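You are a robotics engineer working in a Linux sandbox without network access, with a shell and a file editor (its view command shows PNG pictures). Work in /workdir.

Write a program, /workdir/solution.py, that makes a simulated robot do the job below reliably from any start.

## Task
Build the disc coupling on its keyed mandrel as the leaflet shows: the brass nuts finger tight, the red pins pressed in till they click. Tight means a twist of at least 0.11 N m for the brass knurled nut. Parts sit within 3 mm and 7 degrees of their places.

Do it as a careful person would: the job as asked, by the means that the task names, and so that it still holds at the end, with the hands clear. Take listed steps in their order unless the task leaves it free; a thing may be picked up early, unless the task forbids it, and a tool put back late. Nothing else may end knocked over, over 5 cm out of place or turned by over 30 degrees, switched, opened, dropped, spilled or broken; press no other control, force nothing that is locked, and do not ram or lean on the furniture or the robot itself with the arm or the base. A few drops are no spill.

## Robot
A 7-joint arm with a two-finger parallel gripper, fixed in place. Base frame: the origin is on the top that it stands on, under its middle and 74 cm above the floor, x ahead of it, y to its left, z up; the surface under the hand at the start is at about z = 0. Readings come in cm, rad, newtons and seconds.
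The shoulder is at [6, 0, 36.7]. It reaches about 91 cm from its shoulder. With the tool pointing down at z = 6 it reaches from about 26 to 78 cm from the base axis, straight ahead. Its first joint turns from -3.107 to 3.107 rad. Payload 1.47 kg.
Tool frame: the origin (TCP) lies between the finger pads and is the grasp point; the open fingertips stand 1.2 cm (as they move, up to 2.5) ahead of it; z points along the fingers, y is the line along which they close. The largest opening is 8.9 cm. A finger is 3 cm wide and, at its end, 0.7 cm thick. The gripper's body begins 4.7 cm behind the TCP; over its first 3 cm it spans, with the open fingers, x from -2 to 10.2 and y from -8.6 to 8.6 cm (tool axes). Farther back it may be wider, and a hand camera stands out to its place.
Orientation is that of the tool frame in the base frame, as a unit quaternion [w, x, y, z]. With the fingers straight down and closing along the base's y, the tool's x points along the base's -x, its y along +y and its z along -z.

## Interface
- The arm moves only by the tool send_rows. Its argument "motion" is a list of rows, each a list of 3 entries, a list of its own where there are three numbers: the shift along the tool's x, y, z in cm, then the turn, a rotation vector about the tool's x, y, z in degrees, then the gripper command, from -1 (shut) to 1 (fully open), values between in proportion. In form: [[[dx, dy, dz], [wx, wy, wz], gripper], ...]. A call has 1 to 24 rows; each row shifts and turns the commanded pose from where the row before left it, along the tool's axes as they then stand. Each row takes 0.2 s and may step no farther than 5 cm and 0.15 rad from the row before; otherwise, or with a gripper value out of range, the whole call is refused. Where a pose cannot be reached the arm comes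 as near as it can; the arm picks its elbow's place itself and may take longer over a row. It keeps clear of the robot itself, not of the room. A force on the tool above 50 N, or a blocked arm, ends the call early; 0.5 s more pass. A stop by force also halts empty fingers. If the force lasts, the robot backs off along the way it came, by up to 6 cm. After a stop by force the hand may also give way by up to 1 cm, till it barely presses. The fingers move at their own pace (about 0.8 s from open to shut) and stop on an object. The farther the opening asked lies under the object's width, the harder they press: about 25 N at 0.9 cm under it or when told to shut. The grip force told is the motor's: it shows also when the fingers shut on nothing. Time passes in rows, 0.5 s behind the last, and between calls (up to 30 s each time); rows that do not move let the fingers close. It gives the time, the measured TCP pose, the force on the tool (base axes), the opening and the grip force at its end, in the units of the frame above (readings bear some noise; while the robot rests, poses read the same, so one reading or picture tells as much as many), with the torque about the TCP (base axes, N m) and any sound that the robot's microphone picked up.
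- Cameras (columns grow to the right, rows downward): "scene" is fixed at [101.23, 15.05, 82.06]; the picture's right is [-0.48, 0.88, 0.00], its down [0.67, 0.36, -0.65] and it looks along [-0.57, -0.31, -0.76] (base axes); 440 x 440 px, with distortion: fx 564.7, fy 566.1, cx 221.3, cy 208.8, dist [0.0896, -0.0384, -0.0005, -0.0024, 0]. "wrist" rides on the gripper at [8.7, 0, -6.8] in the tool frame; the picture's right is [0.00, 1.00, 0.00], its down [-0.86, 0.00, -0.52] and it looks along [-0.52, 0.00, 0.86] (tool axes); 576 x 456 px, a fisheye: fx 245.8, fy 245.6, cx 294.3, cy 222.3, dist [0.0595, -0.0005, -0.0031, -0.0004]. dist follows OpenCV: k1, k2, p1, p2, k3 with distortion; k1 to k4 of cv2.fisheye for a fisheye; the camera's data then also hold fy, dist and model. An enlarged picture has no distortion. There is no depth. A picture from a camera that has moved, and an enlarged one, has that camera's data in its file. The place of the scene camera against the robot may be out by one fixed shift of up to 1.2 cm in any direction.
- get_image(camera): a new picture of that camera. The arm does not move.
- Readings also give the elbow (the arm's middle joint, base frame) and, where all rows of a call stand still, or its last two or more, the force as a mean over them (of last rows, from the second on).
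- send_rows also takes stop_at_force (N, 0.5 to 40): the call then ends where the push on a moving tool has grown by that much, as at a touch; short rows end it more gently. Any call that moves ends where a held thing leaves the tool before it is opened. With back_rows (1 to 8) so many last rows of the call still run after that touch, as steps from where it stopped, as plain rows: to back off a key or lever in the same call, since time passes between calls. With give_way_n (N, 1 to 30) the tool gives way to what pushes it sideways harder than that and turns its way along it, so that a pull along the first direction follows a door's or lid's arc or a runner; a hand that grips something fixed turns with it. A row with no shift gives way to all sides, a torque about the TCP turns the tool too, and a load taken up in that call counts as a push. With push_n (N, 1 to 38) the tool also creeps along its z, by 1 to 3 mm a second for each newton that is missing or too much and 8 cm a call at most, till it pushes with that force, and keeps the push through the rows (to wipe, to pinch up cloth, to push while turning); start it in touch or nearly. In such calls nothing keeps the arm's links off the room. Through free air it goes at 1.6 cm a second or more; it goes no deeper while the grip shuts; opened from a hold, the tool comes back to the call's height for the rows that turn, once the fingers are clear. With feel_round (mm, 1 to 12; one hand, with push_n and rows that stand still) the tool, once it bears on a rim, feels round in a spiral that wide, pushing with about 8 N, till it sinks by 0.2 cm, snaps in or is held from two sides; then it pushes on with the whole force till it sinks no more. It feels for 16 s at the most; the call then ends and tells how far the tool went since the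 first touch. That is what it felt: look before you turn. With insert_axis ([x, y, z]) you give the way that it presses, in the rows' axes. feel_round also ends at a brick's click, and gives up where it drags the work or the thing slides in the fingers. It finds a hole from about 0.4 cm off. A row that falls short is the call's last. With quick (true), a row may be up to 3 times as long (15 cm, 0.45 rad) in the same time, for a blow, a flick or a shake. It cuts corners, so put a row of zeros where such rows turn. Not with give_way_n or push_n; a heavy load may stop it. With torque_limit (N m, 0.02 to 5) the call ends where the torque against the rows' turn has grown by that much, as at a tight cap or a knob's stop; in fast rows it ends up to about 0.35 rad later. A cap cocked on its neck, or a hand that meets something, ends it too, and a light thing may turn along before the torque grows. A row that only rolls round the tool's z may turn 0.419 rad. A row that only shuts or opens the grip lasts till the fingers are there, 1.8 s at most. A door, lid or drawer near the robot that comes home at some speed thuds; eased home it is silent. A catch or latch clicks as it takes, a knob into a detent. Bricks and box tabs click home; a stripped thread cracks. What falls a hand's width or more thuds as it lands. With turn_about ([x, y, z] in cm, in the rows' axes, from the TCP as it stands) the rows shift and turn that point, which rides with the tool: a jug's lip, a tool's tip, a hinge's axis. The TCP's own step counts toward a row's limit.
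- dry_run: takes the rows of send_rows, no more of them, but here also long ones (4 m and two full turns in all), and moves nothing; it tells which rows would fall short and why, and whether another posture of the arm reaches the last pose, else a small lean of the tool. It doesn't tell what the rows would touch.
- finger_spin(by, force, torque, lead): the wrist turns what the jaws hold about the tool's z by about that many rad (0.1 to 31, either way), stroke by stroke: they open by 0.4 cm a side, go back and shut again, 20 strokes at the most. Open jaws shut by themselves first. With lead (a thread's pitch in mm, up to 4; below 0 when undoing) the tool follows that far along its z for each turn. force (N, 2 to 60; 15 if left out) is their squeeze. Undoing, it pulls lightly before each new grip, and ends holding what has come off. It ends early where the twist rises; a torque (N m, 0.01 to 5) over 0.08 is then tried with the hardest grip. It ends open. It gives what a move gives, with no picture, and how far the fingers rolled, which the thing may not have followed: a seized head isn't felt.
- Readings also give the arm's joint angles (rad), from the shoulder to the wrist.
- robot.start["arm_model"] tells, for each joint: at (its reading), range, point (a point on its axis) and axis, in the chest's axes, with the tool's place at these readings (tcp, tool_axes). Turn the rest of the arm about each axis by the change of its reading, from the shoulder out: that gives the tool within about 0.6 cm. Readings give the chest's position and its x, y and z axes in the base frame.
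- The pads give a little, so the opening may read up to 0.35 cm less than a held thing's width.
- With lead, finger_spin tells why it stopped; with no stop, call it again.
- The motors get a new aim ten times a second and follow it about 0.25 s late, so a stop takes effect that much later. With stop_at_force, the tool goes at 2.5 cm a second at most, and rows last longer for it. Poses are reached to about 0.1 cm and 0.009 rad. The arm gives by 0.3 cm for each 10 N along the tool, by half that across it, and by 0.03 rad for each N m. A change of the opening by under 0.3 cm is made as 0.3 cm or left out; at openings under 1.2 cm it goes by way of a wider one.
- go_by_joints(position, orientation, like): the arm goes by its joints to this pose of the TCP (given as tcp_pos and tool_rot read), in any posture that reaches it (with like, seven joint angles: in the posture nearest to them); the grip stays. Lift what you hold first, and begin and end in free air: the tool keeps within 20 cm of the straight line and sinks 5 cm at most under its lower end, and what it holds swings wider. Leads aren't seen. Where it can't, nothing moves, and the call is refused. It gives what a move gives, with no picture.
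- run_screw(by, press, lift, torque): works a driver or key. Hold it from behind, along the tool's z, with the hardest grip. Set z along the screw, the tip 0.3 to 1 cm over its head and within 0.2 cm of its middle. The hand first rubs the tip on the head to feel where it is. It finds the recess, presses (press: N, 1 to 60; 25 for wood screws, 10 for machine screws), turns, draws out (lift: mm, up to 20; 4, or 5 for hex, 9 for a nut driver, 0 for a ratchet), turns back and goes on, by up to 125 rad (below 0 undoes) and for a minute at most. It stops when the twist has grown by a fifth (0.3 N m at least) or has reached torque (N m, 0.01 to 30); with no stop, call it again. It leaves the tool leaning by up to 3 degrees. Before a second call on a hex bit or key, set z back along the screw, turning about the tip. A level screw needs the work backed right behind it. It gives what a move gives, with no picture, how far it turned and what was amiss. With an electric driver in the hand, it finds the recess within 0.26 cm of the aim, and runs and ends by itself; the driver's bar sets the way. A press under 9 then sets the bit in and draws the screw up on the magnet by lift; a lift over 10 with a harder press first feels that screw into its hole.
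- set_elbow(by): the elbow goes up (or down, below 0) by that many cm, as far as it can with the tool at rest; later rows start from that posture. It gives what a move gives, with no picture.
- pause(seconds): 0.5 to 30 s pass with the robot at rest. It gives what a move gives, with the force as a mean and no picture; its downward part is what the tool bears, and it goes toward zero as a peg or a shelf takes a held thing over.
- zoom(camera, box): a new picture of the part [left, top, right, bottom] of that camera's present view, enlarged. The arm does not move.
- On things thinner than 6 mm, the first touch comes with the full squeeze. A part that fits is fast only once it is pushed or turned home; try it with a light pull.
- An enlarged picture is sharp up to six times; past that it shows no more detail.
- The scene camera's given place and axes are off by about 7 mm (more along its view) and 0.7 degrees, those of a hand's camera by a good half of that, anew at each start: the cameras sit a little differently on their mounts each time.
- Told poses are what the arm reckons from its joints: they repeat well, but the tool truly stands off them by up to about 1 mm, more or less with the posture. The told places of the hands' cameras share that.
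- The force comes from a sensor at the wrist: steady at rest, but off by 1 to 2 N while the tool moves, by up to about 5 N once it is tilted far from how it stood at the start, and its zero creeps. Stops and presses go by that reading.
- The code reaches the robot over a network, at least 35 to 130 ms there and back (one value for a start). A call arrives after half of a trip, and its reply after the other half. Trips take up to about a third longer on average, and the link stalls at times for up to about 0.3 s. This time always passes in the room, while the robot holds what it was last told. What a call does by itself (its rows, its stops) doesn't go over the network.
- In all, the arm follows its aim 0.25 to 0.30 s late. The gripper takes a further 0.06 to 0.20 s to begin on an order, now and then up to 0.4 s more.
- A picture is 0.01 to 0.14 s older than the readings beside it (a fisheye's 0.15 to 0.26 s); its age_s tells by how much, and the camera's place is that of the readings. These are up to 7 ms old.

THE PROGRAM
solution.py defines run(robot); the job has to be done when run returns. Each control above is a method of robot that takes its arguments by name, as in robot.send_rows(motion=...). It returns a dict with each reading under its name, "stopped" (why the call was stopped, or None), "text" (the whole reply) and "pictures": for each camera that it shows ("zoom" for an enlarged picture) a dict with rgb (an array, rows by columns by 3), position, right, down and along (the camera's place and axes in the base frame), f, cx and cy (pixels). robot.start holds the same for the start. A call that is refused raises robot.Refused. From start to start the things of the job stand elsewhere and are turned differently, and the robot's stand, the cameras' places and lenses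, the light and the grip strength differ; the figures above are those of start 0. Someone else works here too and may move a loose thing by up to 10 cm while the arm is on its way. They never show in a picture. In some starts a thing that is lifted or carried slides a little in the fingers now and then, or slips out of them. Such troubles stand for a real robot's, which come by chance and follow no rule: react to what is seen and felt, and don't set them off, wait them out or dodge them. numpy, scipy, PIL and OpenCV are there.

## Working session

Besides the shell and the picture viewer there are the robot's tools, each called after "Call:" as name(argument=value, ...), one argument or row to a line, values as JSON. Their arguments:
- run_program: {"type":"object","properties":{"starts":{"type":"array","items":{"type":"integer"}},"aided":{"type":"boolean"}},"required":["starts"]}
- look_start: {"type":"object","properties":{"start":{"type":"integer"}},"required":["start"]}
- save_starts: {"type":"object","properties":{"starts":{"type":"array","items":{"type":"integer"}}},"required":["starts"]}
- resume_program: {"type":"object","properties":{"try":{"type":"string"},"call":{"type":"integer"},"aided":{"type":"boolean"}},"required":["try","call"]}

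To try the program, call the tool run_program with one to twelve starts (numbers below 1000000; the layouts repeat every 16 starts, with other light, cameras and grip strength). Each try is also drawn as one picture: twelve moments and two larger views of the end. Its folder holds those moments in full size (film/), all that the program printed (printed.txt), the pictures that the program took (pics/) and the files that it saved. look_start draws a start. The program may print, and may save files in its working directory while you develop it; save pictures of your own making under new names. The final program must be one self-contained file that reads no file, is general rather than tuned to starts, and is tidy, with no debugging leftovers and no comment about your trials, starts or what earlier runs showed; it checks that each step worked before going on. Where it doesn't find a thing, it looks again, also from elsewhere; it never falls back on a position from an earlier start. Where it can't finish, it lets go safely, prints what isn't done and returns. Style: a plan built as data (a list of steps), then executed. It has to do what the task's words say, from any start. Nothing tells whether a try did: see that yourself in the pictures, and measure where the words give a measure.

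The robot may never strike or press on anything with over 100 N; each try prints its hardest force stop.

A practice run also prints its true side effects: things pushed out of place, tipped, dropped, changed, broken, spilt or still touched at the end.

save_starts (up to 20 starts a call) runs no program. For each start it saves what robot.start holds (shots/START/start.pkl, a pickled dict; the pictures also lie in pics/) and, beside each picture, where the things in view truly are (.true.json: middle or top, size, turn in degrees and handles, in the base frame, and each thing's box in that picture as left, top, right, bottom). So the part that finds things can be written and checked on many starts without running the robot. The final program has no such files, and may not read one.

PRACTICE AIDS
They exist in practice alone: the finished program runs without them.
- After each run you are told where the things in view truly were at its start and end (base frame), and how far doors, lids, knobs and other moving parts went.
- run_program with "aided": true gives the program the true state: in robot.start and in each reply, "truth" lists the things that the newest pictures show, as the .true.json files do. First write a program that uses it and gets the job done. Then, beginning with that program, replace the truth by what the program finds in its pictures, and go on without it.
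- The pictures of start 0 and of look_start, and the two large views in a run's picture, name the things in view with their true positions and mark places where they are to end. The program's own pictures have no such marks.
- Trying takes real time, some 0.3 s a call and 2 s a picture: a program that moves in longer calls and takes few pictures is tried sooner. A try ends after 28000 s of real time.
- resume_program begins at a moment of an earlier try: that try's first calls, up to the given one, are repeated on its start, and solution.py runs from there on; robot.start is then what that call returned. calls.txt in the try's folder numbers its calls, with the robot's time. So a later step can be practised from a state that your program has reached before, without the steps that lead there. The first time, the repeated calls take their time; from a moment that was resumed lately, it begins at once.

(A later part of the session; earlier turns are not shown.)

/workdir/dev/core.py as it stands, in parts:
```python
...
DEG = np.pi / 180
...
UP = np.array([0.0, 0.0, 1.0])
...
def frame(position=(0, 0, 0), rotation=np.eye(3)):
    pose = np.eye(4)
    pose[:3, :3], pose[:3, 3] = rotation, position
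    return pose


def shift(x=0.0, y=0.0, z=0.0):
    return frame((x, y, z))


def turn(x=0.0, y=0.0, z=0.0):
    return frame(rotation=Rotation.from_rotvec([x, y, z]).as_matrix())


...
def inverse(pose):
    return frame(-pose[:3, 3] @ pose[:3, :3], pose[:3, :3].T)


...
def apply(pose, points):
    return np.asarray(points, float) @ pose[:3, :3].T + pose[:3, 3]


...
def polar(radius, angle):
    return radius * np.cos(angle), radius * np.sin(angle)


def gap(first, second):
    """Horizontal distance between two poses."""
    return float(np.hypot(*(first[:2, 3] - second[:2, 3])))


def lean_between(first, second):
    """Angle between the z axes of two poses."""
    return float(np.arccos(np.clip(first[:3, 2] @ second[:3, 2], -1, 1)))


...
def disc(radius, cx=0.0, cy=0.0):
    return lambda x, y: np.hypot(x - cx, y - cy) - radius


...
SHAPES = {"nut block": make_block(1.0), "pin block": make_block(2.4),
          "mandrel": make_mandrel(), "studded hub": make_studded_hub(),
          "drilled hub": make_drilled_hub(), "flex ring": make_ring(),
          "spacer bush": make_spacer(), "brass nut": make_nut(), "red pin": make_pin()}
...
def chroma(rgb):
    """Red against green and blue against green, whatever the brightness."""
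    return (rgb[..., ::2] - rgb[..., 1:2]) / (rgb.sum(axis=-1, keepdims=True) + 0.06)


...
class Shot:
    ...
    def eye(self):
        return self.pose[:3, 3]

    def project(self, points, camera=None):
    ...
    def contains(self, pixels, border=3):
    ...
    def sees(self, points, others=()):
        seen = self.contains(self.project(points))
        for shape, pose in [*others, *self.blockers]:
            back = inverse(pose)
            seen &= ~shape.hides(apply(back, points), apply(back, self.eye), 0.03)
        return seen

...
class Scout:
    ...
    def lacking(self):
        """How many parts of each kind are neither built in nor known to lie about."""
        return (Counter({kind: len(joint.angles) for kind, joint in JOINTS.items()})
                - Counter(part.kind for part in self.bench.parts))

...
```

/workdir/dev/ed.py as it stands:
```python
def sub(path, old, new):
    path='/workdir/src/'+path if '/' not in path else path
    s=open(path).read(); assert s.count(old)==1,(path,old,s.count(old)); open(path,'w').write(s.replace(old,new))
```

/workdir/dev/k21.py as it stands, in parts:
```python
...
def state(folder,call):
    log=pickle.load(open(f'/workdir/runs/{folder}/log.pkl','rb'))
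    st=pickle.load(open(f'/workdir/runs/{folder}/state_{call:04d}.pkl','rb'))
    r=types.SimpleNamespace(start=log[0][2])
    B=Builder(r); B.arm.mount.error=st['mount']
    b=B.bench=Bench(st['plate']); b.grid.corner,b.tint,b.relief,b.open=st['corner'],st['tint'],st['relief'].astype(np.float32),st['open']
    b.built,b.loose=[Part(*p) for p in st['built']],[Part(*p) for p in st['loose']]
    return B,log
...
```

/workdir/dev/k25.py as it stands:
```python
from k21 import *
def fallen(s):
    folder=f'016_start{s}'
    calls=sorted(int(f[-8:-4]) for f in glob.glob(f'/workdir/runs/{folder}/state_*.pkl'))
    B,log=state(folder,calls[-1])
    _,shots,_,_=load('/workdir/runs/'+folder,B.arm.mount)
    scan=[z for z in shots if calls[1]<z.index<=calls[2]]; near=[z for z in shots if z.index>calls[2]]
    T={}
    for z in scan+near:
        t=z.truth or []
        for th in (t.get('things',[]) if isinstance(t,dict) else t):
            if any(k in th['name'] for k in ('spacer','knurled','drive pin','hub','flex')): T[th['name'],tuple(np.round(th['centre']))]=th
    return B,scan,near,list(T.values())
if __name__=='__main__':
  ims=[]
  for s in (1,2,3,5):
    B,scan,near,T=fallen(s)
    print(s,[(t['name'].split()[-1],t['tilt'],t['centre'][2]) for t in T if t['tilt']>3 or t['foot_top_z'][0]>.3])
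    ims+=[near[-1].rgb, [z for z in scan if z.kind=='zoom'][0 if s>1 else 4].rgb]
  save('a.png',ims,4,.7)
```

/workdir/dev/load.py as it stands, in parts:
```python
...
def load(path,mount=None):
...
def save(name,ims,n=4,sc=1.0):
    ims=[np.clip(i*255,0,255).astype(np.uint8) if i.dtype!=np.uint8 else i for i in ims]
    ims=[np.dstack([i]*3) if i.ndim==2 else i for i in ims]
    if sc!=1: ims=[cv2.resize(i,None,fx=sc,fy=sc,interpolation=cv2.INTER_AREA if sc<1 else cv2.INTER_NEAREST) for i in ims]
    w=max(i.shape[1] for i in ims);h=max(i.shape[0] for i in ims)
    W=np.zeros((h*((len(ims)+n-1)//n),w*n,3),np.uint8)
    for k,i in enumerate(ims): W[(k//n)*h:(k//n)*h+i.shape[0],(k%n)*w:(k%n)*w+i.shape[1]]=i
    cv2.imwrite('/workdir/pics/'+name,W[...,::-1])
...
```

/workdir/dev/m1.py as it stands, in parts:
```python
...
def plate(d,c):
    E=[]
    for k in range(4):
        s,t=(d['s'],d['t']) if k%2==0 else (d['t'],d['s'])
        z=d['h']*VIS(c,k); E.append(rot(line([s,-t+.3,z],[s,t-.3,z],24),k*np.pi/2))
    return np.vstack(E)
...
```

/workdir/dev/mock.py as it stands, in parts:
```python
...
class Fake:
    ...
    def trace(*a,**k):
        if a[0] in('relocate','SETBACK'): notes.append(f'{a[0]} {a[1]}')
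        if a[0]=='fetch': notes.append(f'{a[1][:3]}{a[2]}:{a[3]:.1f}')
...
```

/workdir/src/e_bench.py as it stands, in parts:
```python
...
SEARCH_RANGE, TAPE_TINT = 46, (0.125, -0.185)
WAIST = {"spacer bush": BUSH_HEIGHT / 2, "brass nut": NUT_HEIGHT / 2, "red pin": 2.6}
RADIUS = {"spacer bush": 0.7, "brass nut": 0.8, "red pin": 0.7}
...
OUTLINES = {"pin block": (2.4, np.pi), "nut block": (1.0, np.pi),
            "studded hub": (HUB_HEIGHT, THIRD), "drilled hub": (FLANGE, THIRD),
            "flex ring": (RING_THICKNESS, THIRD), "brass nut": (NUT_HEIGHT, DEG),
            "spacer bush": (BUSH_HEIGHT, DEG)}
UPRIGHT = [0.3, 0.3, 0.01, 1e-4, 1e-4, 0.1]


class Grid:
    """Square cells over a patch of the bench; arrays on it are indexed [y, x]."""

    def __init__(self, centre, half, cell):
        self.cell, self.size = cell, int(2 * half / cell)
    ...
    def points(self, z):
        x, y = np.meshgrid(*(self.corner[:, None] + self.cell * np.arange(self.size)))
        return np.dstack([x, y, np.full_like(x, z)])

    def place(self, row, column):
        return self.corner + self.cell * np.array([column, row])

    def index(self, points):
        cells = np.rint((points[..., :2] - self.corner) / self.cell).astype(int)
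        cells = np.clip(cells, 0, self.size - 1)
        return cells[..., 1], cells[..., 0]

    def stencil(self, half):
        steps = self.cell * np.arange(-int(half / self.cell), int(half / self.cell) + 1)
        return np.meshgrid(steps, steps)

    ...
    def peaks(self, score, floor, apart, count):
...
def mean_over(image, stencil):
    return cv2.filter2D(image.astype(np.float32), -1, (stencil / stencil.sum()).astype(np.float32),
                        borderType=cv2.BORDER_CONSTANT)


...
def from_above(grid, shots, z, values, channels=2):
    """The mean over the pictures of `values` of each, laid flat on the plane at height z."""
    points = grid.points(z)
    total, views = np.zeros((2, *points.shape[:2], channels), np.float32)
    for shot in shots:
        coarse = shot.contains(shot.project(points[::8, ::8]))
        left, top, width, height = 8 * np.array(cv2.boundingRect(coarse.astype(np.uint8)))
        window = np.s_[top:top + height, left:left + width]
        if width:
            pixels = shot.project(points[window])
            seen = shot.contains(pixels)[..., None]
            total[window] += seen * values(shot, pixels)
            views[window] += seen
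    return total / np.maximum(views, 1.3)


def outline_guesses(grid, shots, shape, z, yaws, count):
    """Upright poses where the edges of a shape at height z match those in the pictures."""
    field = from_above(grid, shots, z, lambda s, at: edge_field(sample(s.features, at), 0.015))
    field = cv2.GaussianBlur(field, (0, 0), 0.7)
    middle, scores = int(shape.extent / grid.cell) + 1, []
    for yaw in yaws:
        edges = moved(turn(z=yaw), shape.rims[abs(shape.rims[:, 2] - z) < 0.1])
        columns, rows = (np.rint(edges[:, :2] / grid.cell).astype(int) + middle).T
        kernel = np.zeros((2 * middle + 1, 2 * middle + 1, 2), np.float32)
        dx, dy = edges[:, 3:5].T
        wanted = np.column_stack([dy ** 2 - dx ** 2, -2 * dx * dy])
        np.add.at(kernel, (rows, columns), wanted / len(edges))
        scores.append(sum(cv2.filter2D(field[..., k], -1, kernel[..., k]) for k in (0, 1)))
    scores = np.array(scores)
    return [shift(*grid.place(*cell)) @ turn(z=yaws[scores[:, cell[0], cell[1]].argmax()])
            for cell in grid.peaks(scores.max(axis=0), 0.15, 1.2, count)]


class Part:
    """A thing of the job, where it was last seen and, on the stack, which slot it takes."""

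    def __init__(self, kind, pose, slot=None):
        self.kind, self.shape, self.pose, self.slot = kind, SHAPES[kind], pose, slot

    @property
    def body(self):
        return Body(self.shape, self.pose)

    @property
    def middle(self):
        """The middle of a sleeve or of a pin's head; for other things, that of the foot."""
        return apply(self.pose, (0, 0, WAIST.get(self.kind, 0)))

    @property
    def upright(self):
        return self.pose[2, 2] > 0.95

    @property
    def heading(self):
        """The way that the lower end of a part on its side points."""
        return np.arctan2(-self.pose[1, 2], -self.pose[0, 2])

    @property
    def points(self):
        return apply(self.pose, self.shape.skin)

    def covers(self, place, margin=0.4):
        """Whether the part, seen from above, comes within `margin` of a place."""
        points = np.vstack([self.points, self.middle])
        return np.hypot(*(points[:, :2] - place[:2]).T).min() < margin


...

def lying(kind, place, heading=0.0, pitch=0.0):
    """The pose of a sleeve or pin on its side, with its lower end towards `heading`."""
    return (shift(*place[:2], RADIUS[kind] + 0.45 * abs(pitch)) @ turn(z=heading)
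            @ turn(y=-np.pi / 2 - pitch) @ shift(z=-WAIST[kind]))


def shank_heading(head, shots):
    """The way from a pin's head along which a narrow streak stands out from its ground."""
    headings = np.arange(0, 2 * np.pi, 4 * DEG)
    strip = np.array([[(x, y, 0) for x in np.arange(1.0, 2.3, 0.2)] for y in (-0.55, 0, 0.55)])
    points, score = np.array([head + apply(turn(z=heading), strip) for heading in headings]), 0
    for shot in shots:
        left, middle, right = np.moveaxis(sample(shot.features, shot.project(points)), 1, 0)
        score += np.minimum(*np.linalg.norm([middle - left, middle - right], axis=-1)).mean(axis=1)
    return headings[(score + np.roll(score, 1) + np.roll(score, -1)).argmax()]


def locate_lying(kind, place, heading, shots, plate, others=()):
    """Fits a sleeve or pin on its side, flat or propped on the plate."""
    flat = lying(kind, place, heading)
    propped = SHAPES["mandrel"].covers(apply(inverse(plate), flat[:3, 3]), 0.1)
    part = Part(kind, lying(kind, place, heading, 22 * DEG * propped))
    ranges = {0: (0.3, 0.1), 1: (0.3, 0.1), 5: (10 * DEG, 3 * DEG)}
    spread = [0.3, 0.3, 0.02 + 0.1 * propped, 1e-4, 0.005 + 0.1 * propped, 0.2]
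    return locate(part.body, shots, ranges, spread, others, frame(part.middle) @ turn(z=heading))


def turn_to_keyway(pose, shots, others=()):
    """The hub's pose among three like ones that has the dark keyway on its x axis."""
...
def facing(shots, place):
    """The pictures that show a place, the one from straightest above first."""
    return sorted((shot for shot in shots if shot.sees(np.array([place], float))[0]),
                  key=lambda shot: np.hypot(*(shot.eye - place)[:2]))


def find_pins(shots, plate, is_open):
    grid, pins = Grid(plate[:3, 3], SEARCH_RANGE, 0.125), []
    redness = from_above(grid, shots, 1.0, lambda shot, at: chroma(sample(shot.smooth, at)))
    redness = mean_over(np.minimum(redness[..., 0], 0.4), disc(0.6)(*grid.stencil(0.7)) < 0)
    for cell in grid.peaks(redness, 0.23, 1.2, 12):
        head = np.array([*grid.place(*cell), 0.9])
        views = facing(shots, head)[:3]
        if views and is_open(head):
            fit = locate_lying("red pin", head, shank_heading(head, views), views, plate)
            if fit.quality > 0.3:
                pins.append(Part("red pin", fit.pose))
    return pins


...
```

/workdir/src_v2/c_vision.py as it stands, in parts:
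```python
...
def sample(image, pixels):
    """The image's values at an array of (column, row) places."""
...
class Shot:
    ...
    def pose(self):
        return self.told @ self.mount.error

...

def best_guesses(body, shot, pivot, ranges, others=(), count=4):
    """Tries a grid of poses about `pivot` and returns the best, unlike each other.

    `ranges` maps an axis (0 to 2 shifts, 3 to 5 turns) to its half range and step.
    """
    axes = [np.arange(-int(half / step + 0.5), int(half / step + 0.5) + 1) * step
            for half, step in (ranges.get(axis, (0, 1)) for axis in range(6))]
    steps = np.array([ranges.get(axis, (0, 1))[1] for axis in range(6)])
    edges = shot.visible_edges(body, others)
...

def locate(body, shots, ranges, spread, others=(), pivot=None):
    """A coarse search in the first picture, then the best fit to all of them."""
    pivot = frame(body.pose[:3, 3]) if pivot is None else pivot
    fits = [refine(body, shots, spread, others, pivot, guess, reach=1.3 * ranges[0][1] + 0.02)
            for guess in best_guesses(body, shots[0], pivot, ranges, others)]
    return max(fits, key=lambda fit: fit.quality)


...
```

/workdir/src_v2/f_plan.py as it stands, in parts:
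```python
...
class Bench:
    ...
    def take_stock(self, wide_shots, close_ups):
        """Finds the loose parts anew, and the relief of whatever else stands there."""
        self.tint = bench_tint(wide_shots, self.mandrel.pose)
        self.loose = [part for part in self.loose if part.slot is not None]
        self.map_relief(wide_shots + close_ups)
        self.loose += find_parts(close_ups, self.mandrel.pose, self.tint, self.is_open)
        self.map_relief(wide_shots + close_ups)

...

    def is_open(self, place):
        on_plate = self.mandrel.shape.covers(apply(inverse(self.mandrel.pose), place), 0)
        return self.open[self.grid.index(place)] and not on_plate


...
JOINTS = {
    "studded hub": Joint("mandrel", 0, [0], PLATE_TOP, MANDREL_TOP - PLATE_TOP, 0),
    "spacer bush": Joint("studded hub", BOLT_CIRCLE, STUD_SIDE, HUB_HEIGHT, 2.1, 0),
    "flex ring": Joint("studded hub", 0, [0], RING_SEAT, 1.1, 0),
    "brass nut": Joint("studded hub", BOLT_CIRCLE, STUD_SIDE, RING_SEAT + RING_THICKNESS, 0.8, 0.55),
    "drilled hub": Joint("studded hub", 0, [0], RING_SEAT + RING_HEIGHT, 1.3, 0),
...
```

```bash
cd /workdir/dev; python - <<'E'
from ed import sub
sub('e_bench.py','''UPRIGHT = [0.3, 0.3, 0.01, 1e-4, 1e-4, 0.1]
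''','''UPRIGHT = [0.3, 0.3, 0.01, 1e-4, 1e-4, 0.1]
# How a kind can rest: for each tilt of its axis, in degrees, how high its middle then is.
LYING, PROPPED, INVERTED, TOPPLED = 90, 112, 180, 62.7
STANCES = {"spacer bush": {0: 0.5, LYING: 0.7}, "brass nut": {0: 0.8, LYING: 0.8, INVERTED: 0.8},
           "red pin": {LYING: 0.7, PROPPED: 0.87, INVERTED: 0.6},
           "studded hub": {0: 0, TOPPLED: 1.69}, "drilled hub": {0: 0}, "flex ring": {0: 0}}
''')
sub('e_bench.py','''    @property
    def upright(self):
        return self.pose[2, 2] > 0.95

    @property
    def heading(self):
        """The way that the lower end of a part on its side points."""
        return np.arctan2(-self.pose[1, 2], -self.pose[0, 2])
''','''    @property
    def tilt(self):
        """The tilt of the stance that is nearest to the part's pose."""
        seen = lean_between(self.pose, frame()) / DEG
        return min((0, *STANCES[self.kind]), key=lambda tilt: abs(tilt - seen))

    @property
    def heading(self):
        """The way that the foot of a part on its side points."""
        return np.arctan2(-self.pose[1, 2], -self.pose[0, 2])
''')
sub('e_bench.py','''def lying(kind, place, heading=0.0, pitch=0.0):
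    """The pose of a sleeve or pin on its side, with its lower end towards `heading`."""
    return (shift(*place[:2], RADIUS[kind] + 0.45 * abs(pitch)) @ turn(z=heading)
            @ turn(y=-np.pi / 2 - pitch) @ shift(z=-WAIST[kind]))
''','''def resting(kind, place, heading, tilt):
    """A part that rests on `place` in one of its stances, with its foot towards `heading`."""
    middle = shift(*place[:2], place[2] + STANCES[kind][tilt]) @ turn(z=heading)
    return Part(kind, middle @ turn(y=-tilt * DEG) @ turn(z=np.pi) @ shift(z=-WAIST.get(kind, 0)))


def locate_loose(part, shots, others=(), reach=0.6, swivel=9 * DEG, count=4):
    """Fits a resting part that may have shifted and turned about the vertical."""
    rounded, propped = part.kind in WAIST and part.tilt in (0, INVERTED), part.tilt == PROPPED
    ranges = {0: (reach, reach / 6), 1: (reach, reach / 6), 5: (0 if rounded else swivel, 3 * DEG)}
    spread = [reach / 2, reach / 2, 0.015 + 0.1 * propped, 1e-4, 0.003 + 0.1 * propped, 0.2]
    return locate(part.body, shots, ranges, spread, others,
                  frame(part.middle) @ turn(z=part.heading), count)


def identify(kind, place, shots, others=()):
    """The best fit of a part that rests near `place`, whichever way up and round."""
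    fits = []
    for tilt in STANCES[kind]:
        count = 1 if kind in WAIST and tilt in (0, INVERTED) else 12
        fits += [locate_loose(resting(kind, place, heading, tilt), shots[:1], others,
                              0.6 if kind in WAIST else 2.4, 15 * DEG, 1)
                 for heading in np.arange(count) * 30 * DEG]
    fits.sort(key=lambda fit: -fit.quality)
    return max((locate_loose(Part(kind, fit.pose), shots, others, 0.3, 6 * DEG, 1)
                for fit in fits[:3]), key=lambda fit: fit.quality)


def blobs(shots, plate, size):
    """Places that differ in colour from all that lies round them, the most striking first."""
    grid = Grid(plate[:3, 3], SEARCH_RANGE, 0.125 * size)
    colour = from_above(grid, shots, 0.6 + size / 2, lambda shot, at: sample(shot.features, at), 3)
    colour = mean_over(colour * [0.4, 1, 1], disc(0.6 * size)(*grid.stencil(0.7 * size)) < 0)
    steps = np.rint(polar(13, np.arange(16) * np.pi / 8)).astype(int).T
    contrast = np.min([np.linalg.norm(colour - np.roll(colour, step, (0, 1)), axis=2)
                       for step in steps], axis=0)
    return [grid.place(*cell) for cell in grid.peaks(contrast, 0.02, 1.3 * size, 400)]
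''')
sub('e_bench.py','''def locate_lying(kind, place, heading, shots, plate, others=()):
    """Fits a sleeve or pin on its side, flat or propped on the plate."""
    flat = lying(kind, place, heading)
    propped = SHAPES["mandrel"].covers(apply(inverse(plate), flat[:3, 3]), 0.1)
    part = Part(kind, lying(kind, place, heading, 22 * DEG * propped))
    ranges = {0: (0.3, 0.1), 1: (0.3, 0.1), 5: (10 * DEG, 3 * DEG)}
    spread = [0.3, 0.3, 0.02 + 0.1 * propped, 1e-4, 0.005 + 0.1 * propped, 0.2]
    return locate(part.body, shots, ranges, spread, others, frame(part.middle) @ turn(z=heading))


''','')
sub('e_bench.py','''            fit = locate_lying("red pin", head, shank_heading(head, views), views, plate)
            if fit.quality > 0.3:
''','''            heading = shank_heading(head, views)
            tip = apply(inverse(plate), head + [*polar(WAIST["red pin"], heading), 0])
            tilt = PROPPED if SHAPES["mandrel"].covers(tip, 0.1) else LYING
            fit = locate_loose(resting("red pin", head * [1, 1, 0], heading, tilt), views)
            if fit.quality > 0.3:
''')
sub('c_vision.py','''def locate(body, shots, ranges, spread, others=(), pivot=None):''','''def locate(body, shots, ranges, spread, others=(), pivot=None, count=4):''')
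sub('c_vision.py','''best_guesses(body, shots[0], pivot, ranges, others)]''','''best_guesses(body, shots[0], pivot, ranges, others, count)]''')
sub('c_vision.py','''def best_guesses(body, shot, pivot, ranges, others=(), count=4):''','''def best_guesses(body, shot, pivot, ranges, others, count):''')
sub('f_plan.py','''    def is_open(self, place):''','''    def ground(self, place):
        """The point under a place on the bench, the plate or a block."""
        tops = [part.shape.solids[0][2] for part in self.parts if part.kind not in JOINTS
                and part.shape.covers(apply(inverse(part.pose), [*place[:2], 0]), 0)]
        return np.array([*place[:2], max(tops, default=0.0)])

    def is_open(self, place):''')
E
cat > k27.py <<'E'
from k25 import *
import time,sys
KIND={'bush':'spacer bush','nut':'brass nut','pin':'red pin','hub':'studded hub'}
def one(s):
    out=[]
    B,scan,near,T=fallen(s)
    b=B.bench; b.loose=[]
    wide=[z for z in scan if z.kind!='zoom']; cl=[z for z in scan if z.kind=='zoom']
    b.take_stock(wide,cl); out.append(f'{s} {dict(B.lacking())}')
    for kind in B.lacking():
        t0=time.time()
        pk=blobs(cl,b.mandrel.pose,1 if kind in WAIST else 3)
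        pk=[p for p in pk if b.open[b.grid.index(p)] and not any(q.covers(p,0.3) for q in b.loose if q.kind in JOINTS)][:25 if kind in WAIST else 8]
        res=[]
        for k,p in enumerate(pk):
            g=b.ground(p); views=facing(cl,g+UP)[:3]
            if not views: continue
            f=identify(kind,g,views,[q.body for q in b.parts if gap(q.pose,frame(g))<9]); P=Part(kind,f.pose)
            t=min(T,key=lambda t:np.hypot(*(np.array(t['centre'])-P.middle)[:2])); d=np.hypot(*(np.array(t['centre'])-P.middle)[:2])
            res.append((f.quality,f"#{k} q{f.quality:.2f} t{P.tilt} g{g[2]} "+(f"{t['name'].split()[-1]}{t['tilt']} d{d:.2f}" if d<(1.5 if kind in WAIST else 4) else f"none {apply(inverse(b.mandrel.pose),P.middle)[:2].round(1)}")))
        out.append(f'  {kind} {time.time()-t0:.0f}s '+' | '.join(r[1] for r in sorted(res)[::-1][:6]))
    return '\n'.join(out)
if __name__=='__main__':
  from multiprocessing import Pool
  cv2.setNumThreads(1)
  for l in Pool(2).imap(one,(1,2,3,5)): print(l,flush=True)
E
OMP_NUM_THREADS=1 timeout 570 python k27.py
```

```text
1 {'studded hub': 1, 'spacer bush': 3, 'brass nut': 2}
  studded hub 15s #6 q0.63 t62.7 g0.0 hub62 d1.78 | #1 q0.37 t0 g0.0 none [ -4.4 -53. ] | #7 q0.30 t62.7 g0.0 none [28.2 19.6] | #4 q0.27 t62.7 g0.0 none [-28.  -34.8] | #3 q0.26 t62.7 g0.0 pin90 d2.11 | #2 q0.22 t0 g0.0 none [  0.8 -42.8]
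  spacer bush 20s #4 q0.89 t0 g1.0 bush0 d0.12 | #13 q0.76 t90 g0.0 none [  2.1 -47.3] | #9 q0.65 t90 g0.0 bush90 d0.12 | #7 q0.61 t90 g0.0 bush90 d0.17 | #1 q0.59 t90 g0.0 nut90 d0.30 | #10 q0.58 t90 g0.0 none [ -4.4 -51.2]
  brass nut 23s #1 q0.73 t90 g0.0 nut90 d0.08 | #4 q0.68 t180 g1.0 bush0 d0.08 | #0 q0.65 t0 g1.0 nut0 d0.17 | #5 q0.57 t90 g1.0 none [3.8 4.1] | #10 q0.55 t90 g0.0 none [ -4.7 -51.2] | #13 q0.53 t90 g0.0 none [  1.9 -47. ]
2 {'studded hub': 1, 'brass nut': 1, 'red pin': 1}
  studded hub 14s #4 q0.58 t62.7 g0.0 hub62 d2.48 | #1 q0.31 t62.7 g0.0 none [ -0.8 -49.4] | #3 q0.28 t62.7 g0.0 none [  1.4 -43. ] | #6 q0.27 t0 g0.0 none [  6.7 -52. ] | #2 q0.21 t62.7 g1.0 pin90 d2.41 | #5 q0.21 t62.7 g0.0 none [ -3.7 -47. ]
  brass nut 22s #2 q0.75 t90 g0.0 nut90 d0.13 | #4 q0.60 t90 g1.0 none [3.9 4. ] | #1 q0.59 t90 g1.0 none [-3.9  4. ] | #22 q0.59 t0 g0.0 none [ -8.5 -43.4] | #7 q0.56 t90 g0.0 none [  4.7 -51.1] | #0 q0.56 t90 g1.0 pin90 d1.21
  red pin 38s #10 q0.74 t180 g1.0 none [ 0.6 -0.3] | #7 q0.69 t112 g0.0 none [  4.4 -51.3] | #22 q0.65 t112 g0.0 none [ -8.4 -43.9] | #2 q0.57 t90 g0.0 nut90 d0.12 | #12 q0.53 t90 g0.0 none [  5.3 -50.7] | #0 q0.53 t112 g1.0 pin90 d0.88
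3 {'spacer bush': 1, 'brass nut': 2, 'red pin': 1}
  spacer bush 20s #18 q0.70 t90 g0.0 none [ 31.1 -27.8] | #2 q0.68 t90 g0.0 none [-32.1  23.2] | #21 q0.67 t90 g0.0 none [-32.4  23.3] | #3 q0.64 t90 g0.0 nut90 d0.30 | #6 q0.64 t0 g1.0 none [-3.6 -3.9] | #5 q0.61 t0 g1.0 none [ 3.7 -3.9]
  brass nut 20s #1 q0.89 t90 g1.0 nut90 d0.02 | #3 q0.85 t90 g0.0 nut90 d0.06 | #18 q0.71 t90 g0.0 none [ 30.9 -28.1] | #8 q0.68 t90 g1.0 none [3.7 4.2] | #6 q0.61 t90 g1.0 none [-3.8 -4.1] | #5 q0.61 t90 g1.0 none [ 3.9 -4. ]
  red pin 40s #15 q0.67 t112 g0.0 none [ -8.5 -44. ] | #24 q0.65 t112 g0.0 none [-24.7 -40.3] | #2 q0.64 t112 g0.0 none [-32.1  23.1] | #18 q0.58 t90 g0.0 none [ 31.1 -27.9] | #8 q0.57 t180 g1.0 none [3.8 3.9] | #9 q0.56 t112 g0.0 none [  4.4 -51.2]
5 {'spacer bush': 3}
  spacer bush 18s #0 q0.71 t90 g0.0 none [-34.1  13.4] | #24 q0.70 t90 g0.0 none [ 14.4 -27.8] | #2 q0.62 t0 g1.0 none [ 3.7 -4. ] | #6 q0.60 t90 g0.0 bush90 d0.11 | #4 q0.59 t0 g1.0 none [-3.7 -3.9] | #14 q0.59 t90 g0.0 none [  5. -54.]
```

```bash
cd /workdir/dev; python - <<'E'
from ed import sub
s=open('/workdir/src/e_bench.py').read()
a=s.index('def blobs('); b=s.index('def shank_heading')
s=s[:a]+'''def newcomers(shots, earlier, plate, size):
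    """Blobs that the earlier pictures do not show, the most striking first; a nut has size 1."""
    grid = Grid(plate[:3, 3], SEARCH_RANGE, 0.125 * size)
    now, before = (mean_over(from_above(grid, views, 0.6 + size / 2, colours, 3),
                             disc(0.6 * size)(*grid.stencil(0.7 * size)) < 0)
                   for views in (shots, earlier))
    around = [np.roll(now, step, (0, 1))
              for step in np.rint(polar(13, np.arange(16) * np.pi / 8)).astype(int).T]
    contrast = np.min([np.linalg.norm(now - other, axis=2) for other in [before, *around]], axis=0)
    return [grid.place(*cell) for cell in grid.peaks(contrast, 0.015, 1.3 * size, 200)]


'''+s[b:]
s=s.replace('''def outline_guesses(''','''def colours(shot, pixels):
    return sample(shot.features, pixels) * [0.4, 1, 1]


def outline_guesses(''')
open('/workdir/src/e_bench.py','w').write(s)
E
cat > k27.py <<'E'
from k25 import *
import time,sys
def first(s,B):
    _,shots,_,_=load(f'/workdir/runs/016_start{s}',B.arm.mount)
    return [z for z in shots if z.kind=='zoom'][1:7]
def one(s):
    out=[]
    B,scan,near,T=fallen(s)
    b=B.bench; b.loose=[]
    wide=[z for z in scan if z.kind!='zoom']; cl=[z for z in scan if z.kind=='zoom']
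    b.take_stock(wide,cl); out.append(f'{s} {dict(B.lacking())}')
    for kind in B.lacking():
        t0=time.time()
        pk=newcomers(cl,first(s,B),b.mandrel.pose,1 if kind in WAIST else 3)
        pk=[p for p in pk if b.open[b.grid.index(p)] and not any(q.covers(p,0.3) for q in b.loose if q.kind in JOINTS)]
        n=len(pk); pk=pk[:12]
        res=[]
        for k,p in enumerate(pk):
            g=b.ground(p); views=facing(cl,g+UP)[:3]
            if not views: continue
            f=identify(kind,g,views,[q.body for q in b.parts if gap(q.pose,frame(g))<9]); P=Part(kind,f.pose)
            t=min(T,key=lambda t:np.hypot(*(np.array(t['centre'])-P.middle)[:2])); d=np.hypot(*(np.array(t['centre'])-P.middle)[:2])
            res.append((f.quality,f"#{k} q{f.quality:.2f} t{P.tilt} g{g[2]} "+(f"{t['name'].split()[-1]}{t['tilt']} d{d:.2f}" if d<(1.5 if kind in WAIST else 4) else f"none {apply(inverse(b.mandrel.pose),P.middle)[:2].round(1)}")))
        out.append(f'  {kind} n{n} {time.time()-t0:.0f}s '+' | '.join(r[1] for r in sorted(res)[::-1][:6]))
    return '\n'.join(out)
if __name__=='__main__':
  from multiprocessing import Pool
  cv2.setNumThreads(1)
  for l in Pool(2).imap(one,(1,2,3,5)): print(l,flush=True)
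E
OMP_NUM_THREADS=1 timeout 570 python k27.py
```

```text
1 {'studded hub': 1, 'spacer bush': 3, 'brass nut': 2}
  studded hub n105 22s #2 q0.63 t62.7 g0.0 hub62 d1.78 | #3 q0.36 t0 g0.0 none [ -4.4 -53. ] | #11 q0.33 t62.7 g0.0 none [-25.9  -4.7] | #4 q0.26 t62.7 g0.0 none [  0.2 -45.7] | #0 q0.26 t62.7 g0.0 pin90 d2.11 | #1 q0.20 t62.7 g0.0 none [ -6.2 -45.8]
  spacer bush n85 11s #4 q0.88 t0 g1.0 bush0 d0.12 | #8 q0.76 t90 g0.0 none [  2.1 -47.3] | #2 q0.65 t90 g0.0 bush90 d0.12 | #3 q0.61 t90 g0.0 bush90 d0.17 | #1 q0.59 t90 g0.0 nut90 d0.30 | #0 q0.52 t90 g1.0 nut0 d0.16
  brass nut n85 10s #1 q0.73 t90 g0.0 nut90 d0.08 | #4 q0.68 t180 g1.0 bush0 d0.08 | #0 q0.65 t0 g1.0 nut0 d0.17 | #8 q0.53 t90 g0.0 none [  1.9 -47. ] | #7 q0.49 t90 g1.0 none [-3.9 -4.1] | #3 q0.48 t90 g0.0 bush90 d0.42
2 {'studded hub': 1, 'brass nut': 1, 'red pin': 1}
  studded hub n74 22s #2 q0.58 t62.7 g0.0 hub62 d2.48 | #3 q0.33 t62.7 g0.0 bush0 d1.31 | #11 q0.33 t62.7 g0.0 none [-28.9  -2. ] | #0 q0.33 t62.7 g0.0 none [ -0.8 -49.4] | #10 q0.23 t0 g0.0 none [ -8.9 -45.6] | #8 q0.23 t62.7 g0.0 none [ -4.9 -46.6]
  brass nut n93 10s #1 q0.75 t90 g0.0 nut90 d0.13 | #7 q0.71 t90 g0.0 none [-33.1  15.3] | #4 q0.66 t90 g1.0 none [3.7 4.2] | #8 q0.59 t90 g1.0 none [-3.9  4. ] | #0 q0.56 t90 g1.0 pin90 d1.21 | #3 q0.56 t90 g1.0 none [-3.7 -4.2]
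  red pin n93 15s #7 q0.60 t90 g0.0 none [-33.5  15.1] | #1 q0.57 t90 g0.0 nut90 d0.12 | #0 q0.53 t112 g1.0 pin90 d0.88 | #3 q0.48 t180 g1.0 none [-3.7 -4. ] | #4 q0.48 t180 g1.0 none [3.7 3.9] | #8 q0.46 t180 g1.0 none [-3.7  3.9]
3 {'spacer bush': 1, 'brass nut': 2, 'red pin': 1}
  spacer bush n64 9s #2 q0.68 t90 g0.0 none [-32.1  23.2] | #10 q0.67 t90 g0.0 none [-32.4  23.3] | #4 q0.64 t0 g1.0 none [-3.6 -3.9] | #3 q0.64 t90 g0.0 nut90 d0.30 | #6 q0.62 t90 g1.0 none [3.6 4. ] | #5 q0.55 t90 g1.0 bush90 d0.06
  brass nut n64 9s #1 q0.89 t90 g1.0 nut90 d0.02 | #3 q0.85 t90 g0.0 nut90 d0.06 | #6 q0.66 t90 g1.0 none [3.7 4.2] | #4 q0.61 t90 g1.0 none [-3.8 -4.1] | #7 q0.60 t90 g1.0 none [ 3.9 -4. ] | #9 q0.53 t90 g0.0 none [  0.7 -52.6]
  red pin n64 17s #2 q0.64 t112 g0.0 none [-32.1  23.1] | #6 q0.57 t180 g1.0 none [3.8 3.9] | #1 q0.55 t90 g1.0 nut90 d0.18 | #0 q0.55 t112 g1.0 pin90 d0.89 | #4 q0.54 t180 g1.0 none [-3.7 -3.9] | #3 q0.53 t112 g0.0 nut90 d0.09
5 {'spacer bush': 3}
  spacer bush n88 8s #0 q0.71 t90 g0.0 none [-34.1  13.4] | #9 q0.70 t90 g0.0 none [ 14.4 -27.8] | #2 q0.62 t0 g1.0 none [ 3.7 -3.9] | #3 q0.61 t0 g1.0 none [-3.7 -3.9] | #1 q0.60 t90 g0.0 bush90 d0.11 | #6 q0.56 t90 g0.0 pin90 d0.20
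```

```bash
cd /workdir/dev; cat > k28.py <<'E'
from k27 import *
ims=[]
for s in (3,5):
    B,scan,near,T=fallen(s); cl=[z for z in scan if z.kind=='zoom']; f=first(s,B)
    print([z.index for z in f],[z.eye.round(0).tolist() for z in f]); print([z.eye.round(0).tolist() for z in cl])
    g=Grid(B.bench.mandrel.middle,46,0.125)
    for v in (f,cl): ims.append(from_above(g,v,1.1,lambda s,at:sample(s.smooth,at),3))
save('a.png',ims,2,.9)
E
python k28.py
```

```text
[9, 14, 18, 23, 36, 40] [[48.0, -10.0, 41.0], [67.0, -28.0, 41.0], [49.0, -46.0, 41.0], [32.0, -29.0, 41.0], [22.0, -22.0, 41.0], [33.0, 6.0, 41.0]]
[[32.0, -29.0, 41.0], [21.0, -23.0, 41.0], [33.0, 7.0, 41.0], [48.0, -10.0, 41.0], [67.0, -28.0, 41.0], [49.0, -46.0, 41.0]]
[8, 17, 23, 28, 32, 36] [[36.0, -26.0, 42.0], [29.0, -16.0, 42.0], [36.0, 11.0, 42.0], [53.0, -7.0, 42.0], [70.0, -24.0, 42.0], [53.0, -43.0, 42.0]]
[[36.0, -26.0, 42.0], [29.0, -16.0, 42.0], [36.0, 11.0, 42.0], [53.0, -7.0, 42.0], [69.0, -24.0, 42.0], [53.0, -44.0, 42.0]]
```

View /workdir/pics/a.png

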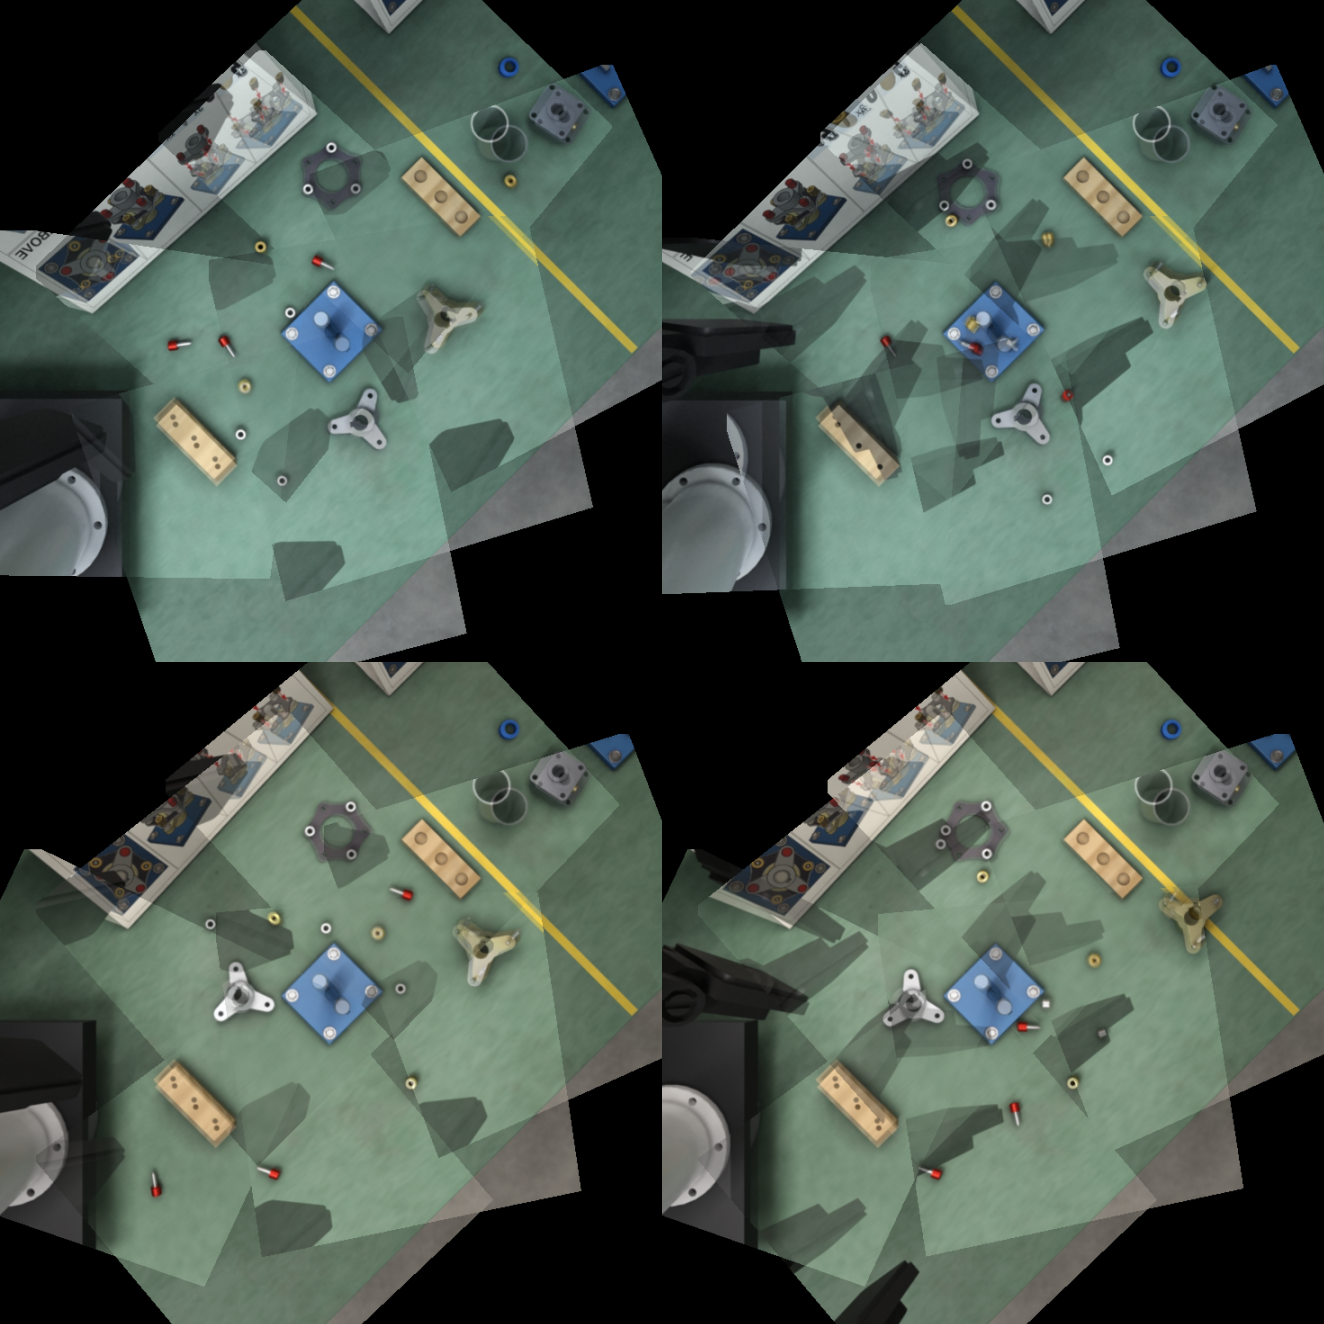

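```bash
cd /workdir/dev; python - <<'E'
from ed import sub
sub('e_bench.py','''        coarse = shot.contains(shot.project(points[::8, ::8]))
        left, top, width, height = 8 * np.array(cv2.boundingRect(coarse.astype(np.uint8)))
        window = np.s_[top:top + height, left:left + width]
        if width:
            pixels = shot.project(points[window])
            seen = shot.contains(pixels)[..., None]
            total[window] += seen * values(shot, pixels)
            views[window] += seen
''','''        in_view = np.uint8(shot.sees(coarse.reshape(-1, 3))).reshape(coarse.shape[:2])
        in_view = cv2.resize(cv2.erode(in_view, np.ones((3, 3))), points.shape[:2])
        left, top, width, height = cv2.boundingRect(in_view)
        window = np.s_[top:top + height, left:left + width]
        if width:
            total[window] += in_view[window][..., None] * values(shot, shot.project(points[window]))
            views[window] += in_view[window][..., None]
''')
sub('e_bench.py','''    points = grid.points(z)
    total, views''','''    points = grid.points(z)
    coarse = points[2::4, 2::4]
    total, views''')
E
OMP_NUM_THREADS=1 timeout 570 python k27.py; cat k5.py
```

```text
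1 {'studded hub': 1, 'spacer bush': 3, 'brass nut': 2}
  studded hub n100 21s #2 q0.63 t62.7 g0.0 hub62 d1.78 | #1 q0.33 t0 g0.0 none [ -4.2 -52.9] | #3 q0.28 t62.7 g0.0 pin90 d1.09 | #5 q0.27 t62.7 g0.0 none [  1.9 -43.5] | #0 q0.26 t62.7 g0.0 hub0 d3.70 | #6 q0.20 t0 g1.0 bush0 d2.42
  spacer bush n84 14s #5 q0.88 t0 g1.0 bush0 d0.12 | #4 q0.65 t90 g0.0 bush90 d0.13 | #3 q0.61 t90 g0.0 bush90 d0.17 | #1 q0.59 t90 g0.0 nut90 d0.30 | #0 q0.49 t90 g1.0 nut0 d0.16 | #8 q0.39 t90 g0.0 none [ -5.2 -52.9]
  brass nut n84 16s #1 q0.73 t90 g0.0 nut90 d0.08 | #5 q0.68 t180 g1.0 bush0 d0.08 | #0 q0.65 t0 g1.0 nut0 d0.17 | #3 q0.48 t90 g0.0 bush90 d0.42 | #4 q0.40 t90 g0.0 bush90 d0.30 | #11 q0.32 t90 g0.0 none [ -8.8 -42.8]
2 {'studded hub': 1, 'brass nut': 1, 'red pin': 1}
  studded hub n62 23s #2 q0.58 t62.7 g0.0 hub62 d2.48 | #5 q0.43 t62.7 g0.0 none [-20.5 -43.7] | #4 q0.35 t62.7 g0.0 none [-31.7  17.3] | #9 q0.26 t62.7 g0.0 none [28.7  9.2] | #6 q0.24 t62.7 g0.0 none [-26.3  13.9] | #7 q0.24 t62.7 g0.0 none [  5.4 -46.6]
  brass nut n86 17s #1 q0.74 t90 g0.0 nut90 d0.13 | #6 q0.63 t90 g0.0 none [-32.7  15.1] | #0 q0.56 t90 g1.0 pin90 d1.21 | #5 q0.36 t90 g1.0 pin90 d1.36 | #3 q0.36 t180 g0.0 none [-32.3  16.2] | #7 q0.07 t90 g0.0 none [-32.3  18.1]
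  red pin n86 24s #1 q0.57 t90 g0.0 nut90 d0.12 | #0 q0.53 t112 g1.0 pin90 d0.88 | #6 q0.52 t90 g0.0 none [-32.8  14.9] | #3 q0.48 t112 g0.0 none [-32.4  16.2] | #5 q0.34 t112 g1.0 pin90 d0.73 | #11 q0.10 t90 g0.0 none [-31.5  21. ]
3 {'spacer bush': 1, 'brass nut': 2, 'red pin': 1}
  spacer bush n64 15s #5 q0.67 t90 g1.0 none [3.5 4. ] | #2 q0.62 t90 g0.0 nut90 d0.31 | #4 q0.55 t90 g1.0 bush90 d0.06 | #1 q0.54 t90 g1.0 nut90 d0.30 | #0 q0.53 t90 g1.0 pin90 d0.94 | #9 q0.41 t90 g1.0 pin90 d0.85
  brass nut n64 14s #1 q0.89 t90 g1.0 nut90 d0.02 | #5 q0.69 t90 g1.0 none [3.5 4. ] | #2 q0.66 t90 g0.0 nut90 d0.05 | #0 q0.51 t90 g1.0 pin90 d1.10 | #8 q0.38 t90 g0.0 none [-5.7 24.3] | #9 q0.38 t90 g1.0 pin90 d0.70
  red pin n64 22s #5 q0.61 t112 g1.0 none [3.4 4. ] | #1 q0.55 t90 g1.0 nut90 d0.18 | #0 q0.54 t112 g1.0 pin90 d0.89 | #2 q0.49 t90 g0.0 nut90 d0.19 | #9 q0.37 t112 g1.0 pin90 d0.99 | #4 q0.33 t90 g1.0 bush90 d0.24
5 {'spacer bush': 1}
  spacer bush n88 14s #3 q0.61 t90 g0.0 none [-30.5  12.3] | #2 q0.60 t90 g0.0 bush90 d0.11 | #6 q0.57 t90 g0.0 none [21.  36.9] | #9 q0.49 t90 g0.0 none [-29.  11.] | #7 q0.47 t90 g0.0 none [-35.4  11.4] | #1 q0.41 t90 g0.0 none [-35.9  13.2]
from load import *
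import time,sys
cal=pickle.load(open('cal.pkl','rb'))
NAMES={'studded hub':'studded hub','drilled hub':'drilled hub','flex ring':'bushed flex ring','spacer bush':'spacer bush','brass nut':'brass knurled nut','red pin':'red drive pin','pin block':'pin block','nut block':'nut block'}
W={'studded hub':1,'drilled hub':1,'flex ring':1,'spacer bush':4,'brass nut':4,'red pin':4,'pin block':1,'nut block':1}
def check(s):
    log,shots,truth,m=load(survey_dir(s)); m.error=cal[s][1]; plate=cal[s][0]
    w=[z for z in shots[1:13] if z.kind=='zoom']; t=time.time()
    bench=Bench(plate); bench.take_stock([z for z in shots[1:13] if z.kind!='zoom'],w); parts=bench.loose; o=[]; worst=0
    for p in parts:
        P=p.shape.skin; c=apply(p.pose,(P.min(0)+P.max(0))/2)
        near=min([th for th in truth if th['name']==NAMES[p.kind]],key=lambda th:np.hypot(*(np.array(th['centre'][:2])-c[:2])))
        d=np.hypot(*(np.array(near['centre'][:2])-c[:2]))
        if d>.35: o.append(f'FALSE {p.kind} {c.round(1)} {d:.1f}')
        else: worst=max(worst,d)
        if 'hub' in p.kind or 'ring' in p.kind:
            e=wrap(yaw_of(p.pose)-near['yaw']*DEG)/DEG
            o.append(f'{p.kind[:4]} {e:.0f}')
        if p.kind=='red pin':
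            o.append(f"pin {np.arccos(p.pose[2,2])/DEG-near['tilt']:.0f}")
    n=[sum(p.kind==k for p in parts) for k in W]
    return f'{s} {n} {worst:.2f} {time.time()-t:.1f}s '+' '.join(o)
from multiprocessing import Pool
cv2.setNumThreads(1)
for l in Pool(2).imap(check,list(map(int,sys.argv[1:])) or range(16)): print(l)
```

```bash
cd /workdir/dev; cat > k29.py <<'E'
from k25 import *
import sys,re
KIND={'spacer bush':'spacer bush','brass knurled nut':'brass nut','red drive pin':'red pin'}
def per_stance(kind,place,shot,others):
    keep=dict(STANCES[kind]); o={}
    for t in keep:
        fits=[locate_loose(resting(kind,place,h*30*DEG,t),[shot],others,.6,15*DEG,1) for h in range(1 if t in(0,180) else 12)]
        fits.sort(key=lambda f:-f.quality)
        o[t]=max(locate_loose(Part(kind,f.pose),[shot],others,.3,6*DEG,1).quality for f in fits[:2])
    return o
def things(z):
    t=z.truth or []; return t.get('things',[]) if isinstance(t,dict) else t
def one(job):
    out=[]
    if isinstance(job,int):
        B,scan,near,T=fallen(job); shots=near[:-3]; plate=B.bench.mandrel
    else:
        calls=sorted(int(f[-8:-4]) for f in glob.glob(f'/workdir/runs/{job}/state_*.pkl'))
        B,log=state(job,calls[1]); _,sh,_,_=load('/workdir/runs/'+job,B.arm.mount)
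        idx=[int(l.split()[0]) for l in open(f'/workdir/runs/{job}/trace.txt') if re.match(r'\d+ pinpoint (brass|spacer|red)',l)]
        shots=[z for z in sh if z.index in idx][:12]
    for z in shots:
        c=np.array(z.rgb.shape[1::-1])/2
        th=[t for t in things(z) if t['name'] in KIND]
        if not th: continue
        t=min(th,key=lambda t:np.linalg.norm(z.project(np.array(t['centre']))-c)); kind=KIND[t['name']]
        if t['centre'][2]>2.5: continue
        p=np.array(t['centre'])
        if kind=='red pin':
            g=Grid(p,2,.05); r=mean_over(from_above(g,[z],.8,lambda s,at:chroma(sample(s.smooth,at)))[...,0].clip(0,.3),disc(.6)(*g.stencil(.7))<0); p=g.place(*np.unravel_index(r.argmax(),r.shape))
        o=per_stance(kind,B.bench.ground(p),z,[B.bench.mandrel.body])
        best=max(o,key=o.get); true=0 if kind=='spacer bush' and t['tilt']==180 else t['tilt']
        out.append(f"{kind[:5]}{t['tilt']}:"+'/'.join(f'{v:.2f}'[1:] for v in o.values())+('' if abs(best-true)<5 else ' WRONG'))
    return f'{job} '+'  '.join(out)
if __name__=='__main__':
  from multiprocessing import Pool
  cv2.setNumThreads(1)
  for l in Pool(2).imap(one,(1,2,3,5,'015_start0','015_start6','015_start11','015_start14')): print(l,flush=True)
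E
OMP_NUM_THREADS=1 timeout 570 python k29.py
```

```text
1 space90:.24/.57  space90:.23/.59  space90:.32/.55  space90:.29/.69  red p90:.00/.00/.00  brass90:.00/.00/.00 WRONG  red p90:.77/.43/.39  red p90:.81/.46/.32  brass90:.63/.73/.55  brass90:.46/.82/.42  red p90:.74/.46/.39  red p90:.79/.57/.30  red p90:.71/.48/.32  red p90:.84/.41/.58  red p90:.00/.00/.00  brass90:.00/.00/.00 WRONG  red p90:.67/.40/.35  space0:.00/.00
2 space180:.79/.31  space180:.83/.47  space0:.78/.32  space0:.73/.46  brass0:.00/.50/.53  brass0:.99/.41/.51  red p90:.91/.43/.36  red p90:.82/.60/.39  red p90:.78/.65/.45  red p90:.86/.62/.39  brass90:.44/.71/.45  brass90:.44/.74/.48  brass90:.50/.81/.46  brass90:.52/.82/.52  brass90:.47/.82/.50  brass90:.39/.78/.45
3 space0:.81/.44  space0:.64/.43  space0:.86/.41  space0:.67/.38  brass90:.59/.82/.48  brass90:.46/.82/.48  red p90:.85/.49/.40  red p90:.74/.59/.38  brass180:.81/.51/.67 WRONG  brass180:.85/.44/.85  red p180:.31/.38/.95  red p180:.28/.32/.96
5 space90:.30/.69  space90:.22/.67  space0:.80/.46  space0:.81/.41  space90:.34/.72  space90:.27/.64  brass0:.99/.40/.51  brass0:.00/.49/.49  red p90:.80/.52/.30  red p90:.80/.67/.32  brass0:.00/.45/.51  brass0:.94/.40/.48  red p90:.85/.34/.50  red p90:.71/.45/.22  brass180:.90/.46/.80 WRONG  brass180:.83/.43/.83 WRONG
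015_start0 space0:.73/.40  space0:.69/.34  space0:.84/.40  brass0:.72/.52/.50  brass0:.95/.53/.46  brass0:.70/.50/.50  brass0:.00/.47/.51  red p90:.82/.58/.69  red p90:.83/.60/.60  red p90:.83/.60/.70  red p90:.71/.42/.41  red p90:.82/.52/.61
015_start6 space0:.71/.51  space0:.77/.50  space0:.67/.53  space0:.59/.35  brass0:.73/.56/.38  brass0:.74/.60/.45  brass0:.87/.48/.42  red p90:.80/.40/.50  red p90:.81/.35/.42  red p90:.90/.54/.45
```

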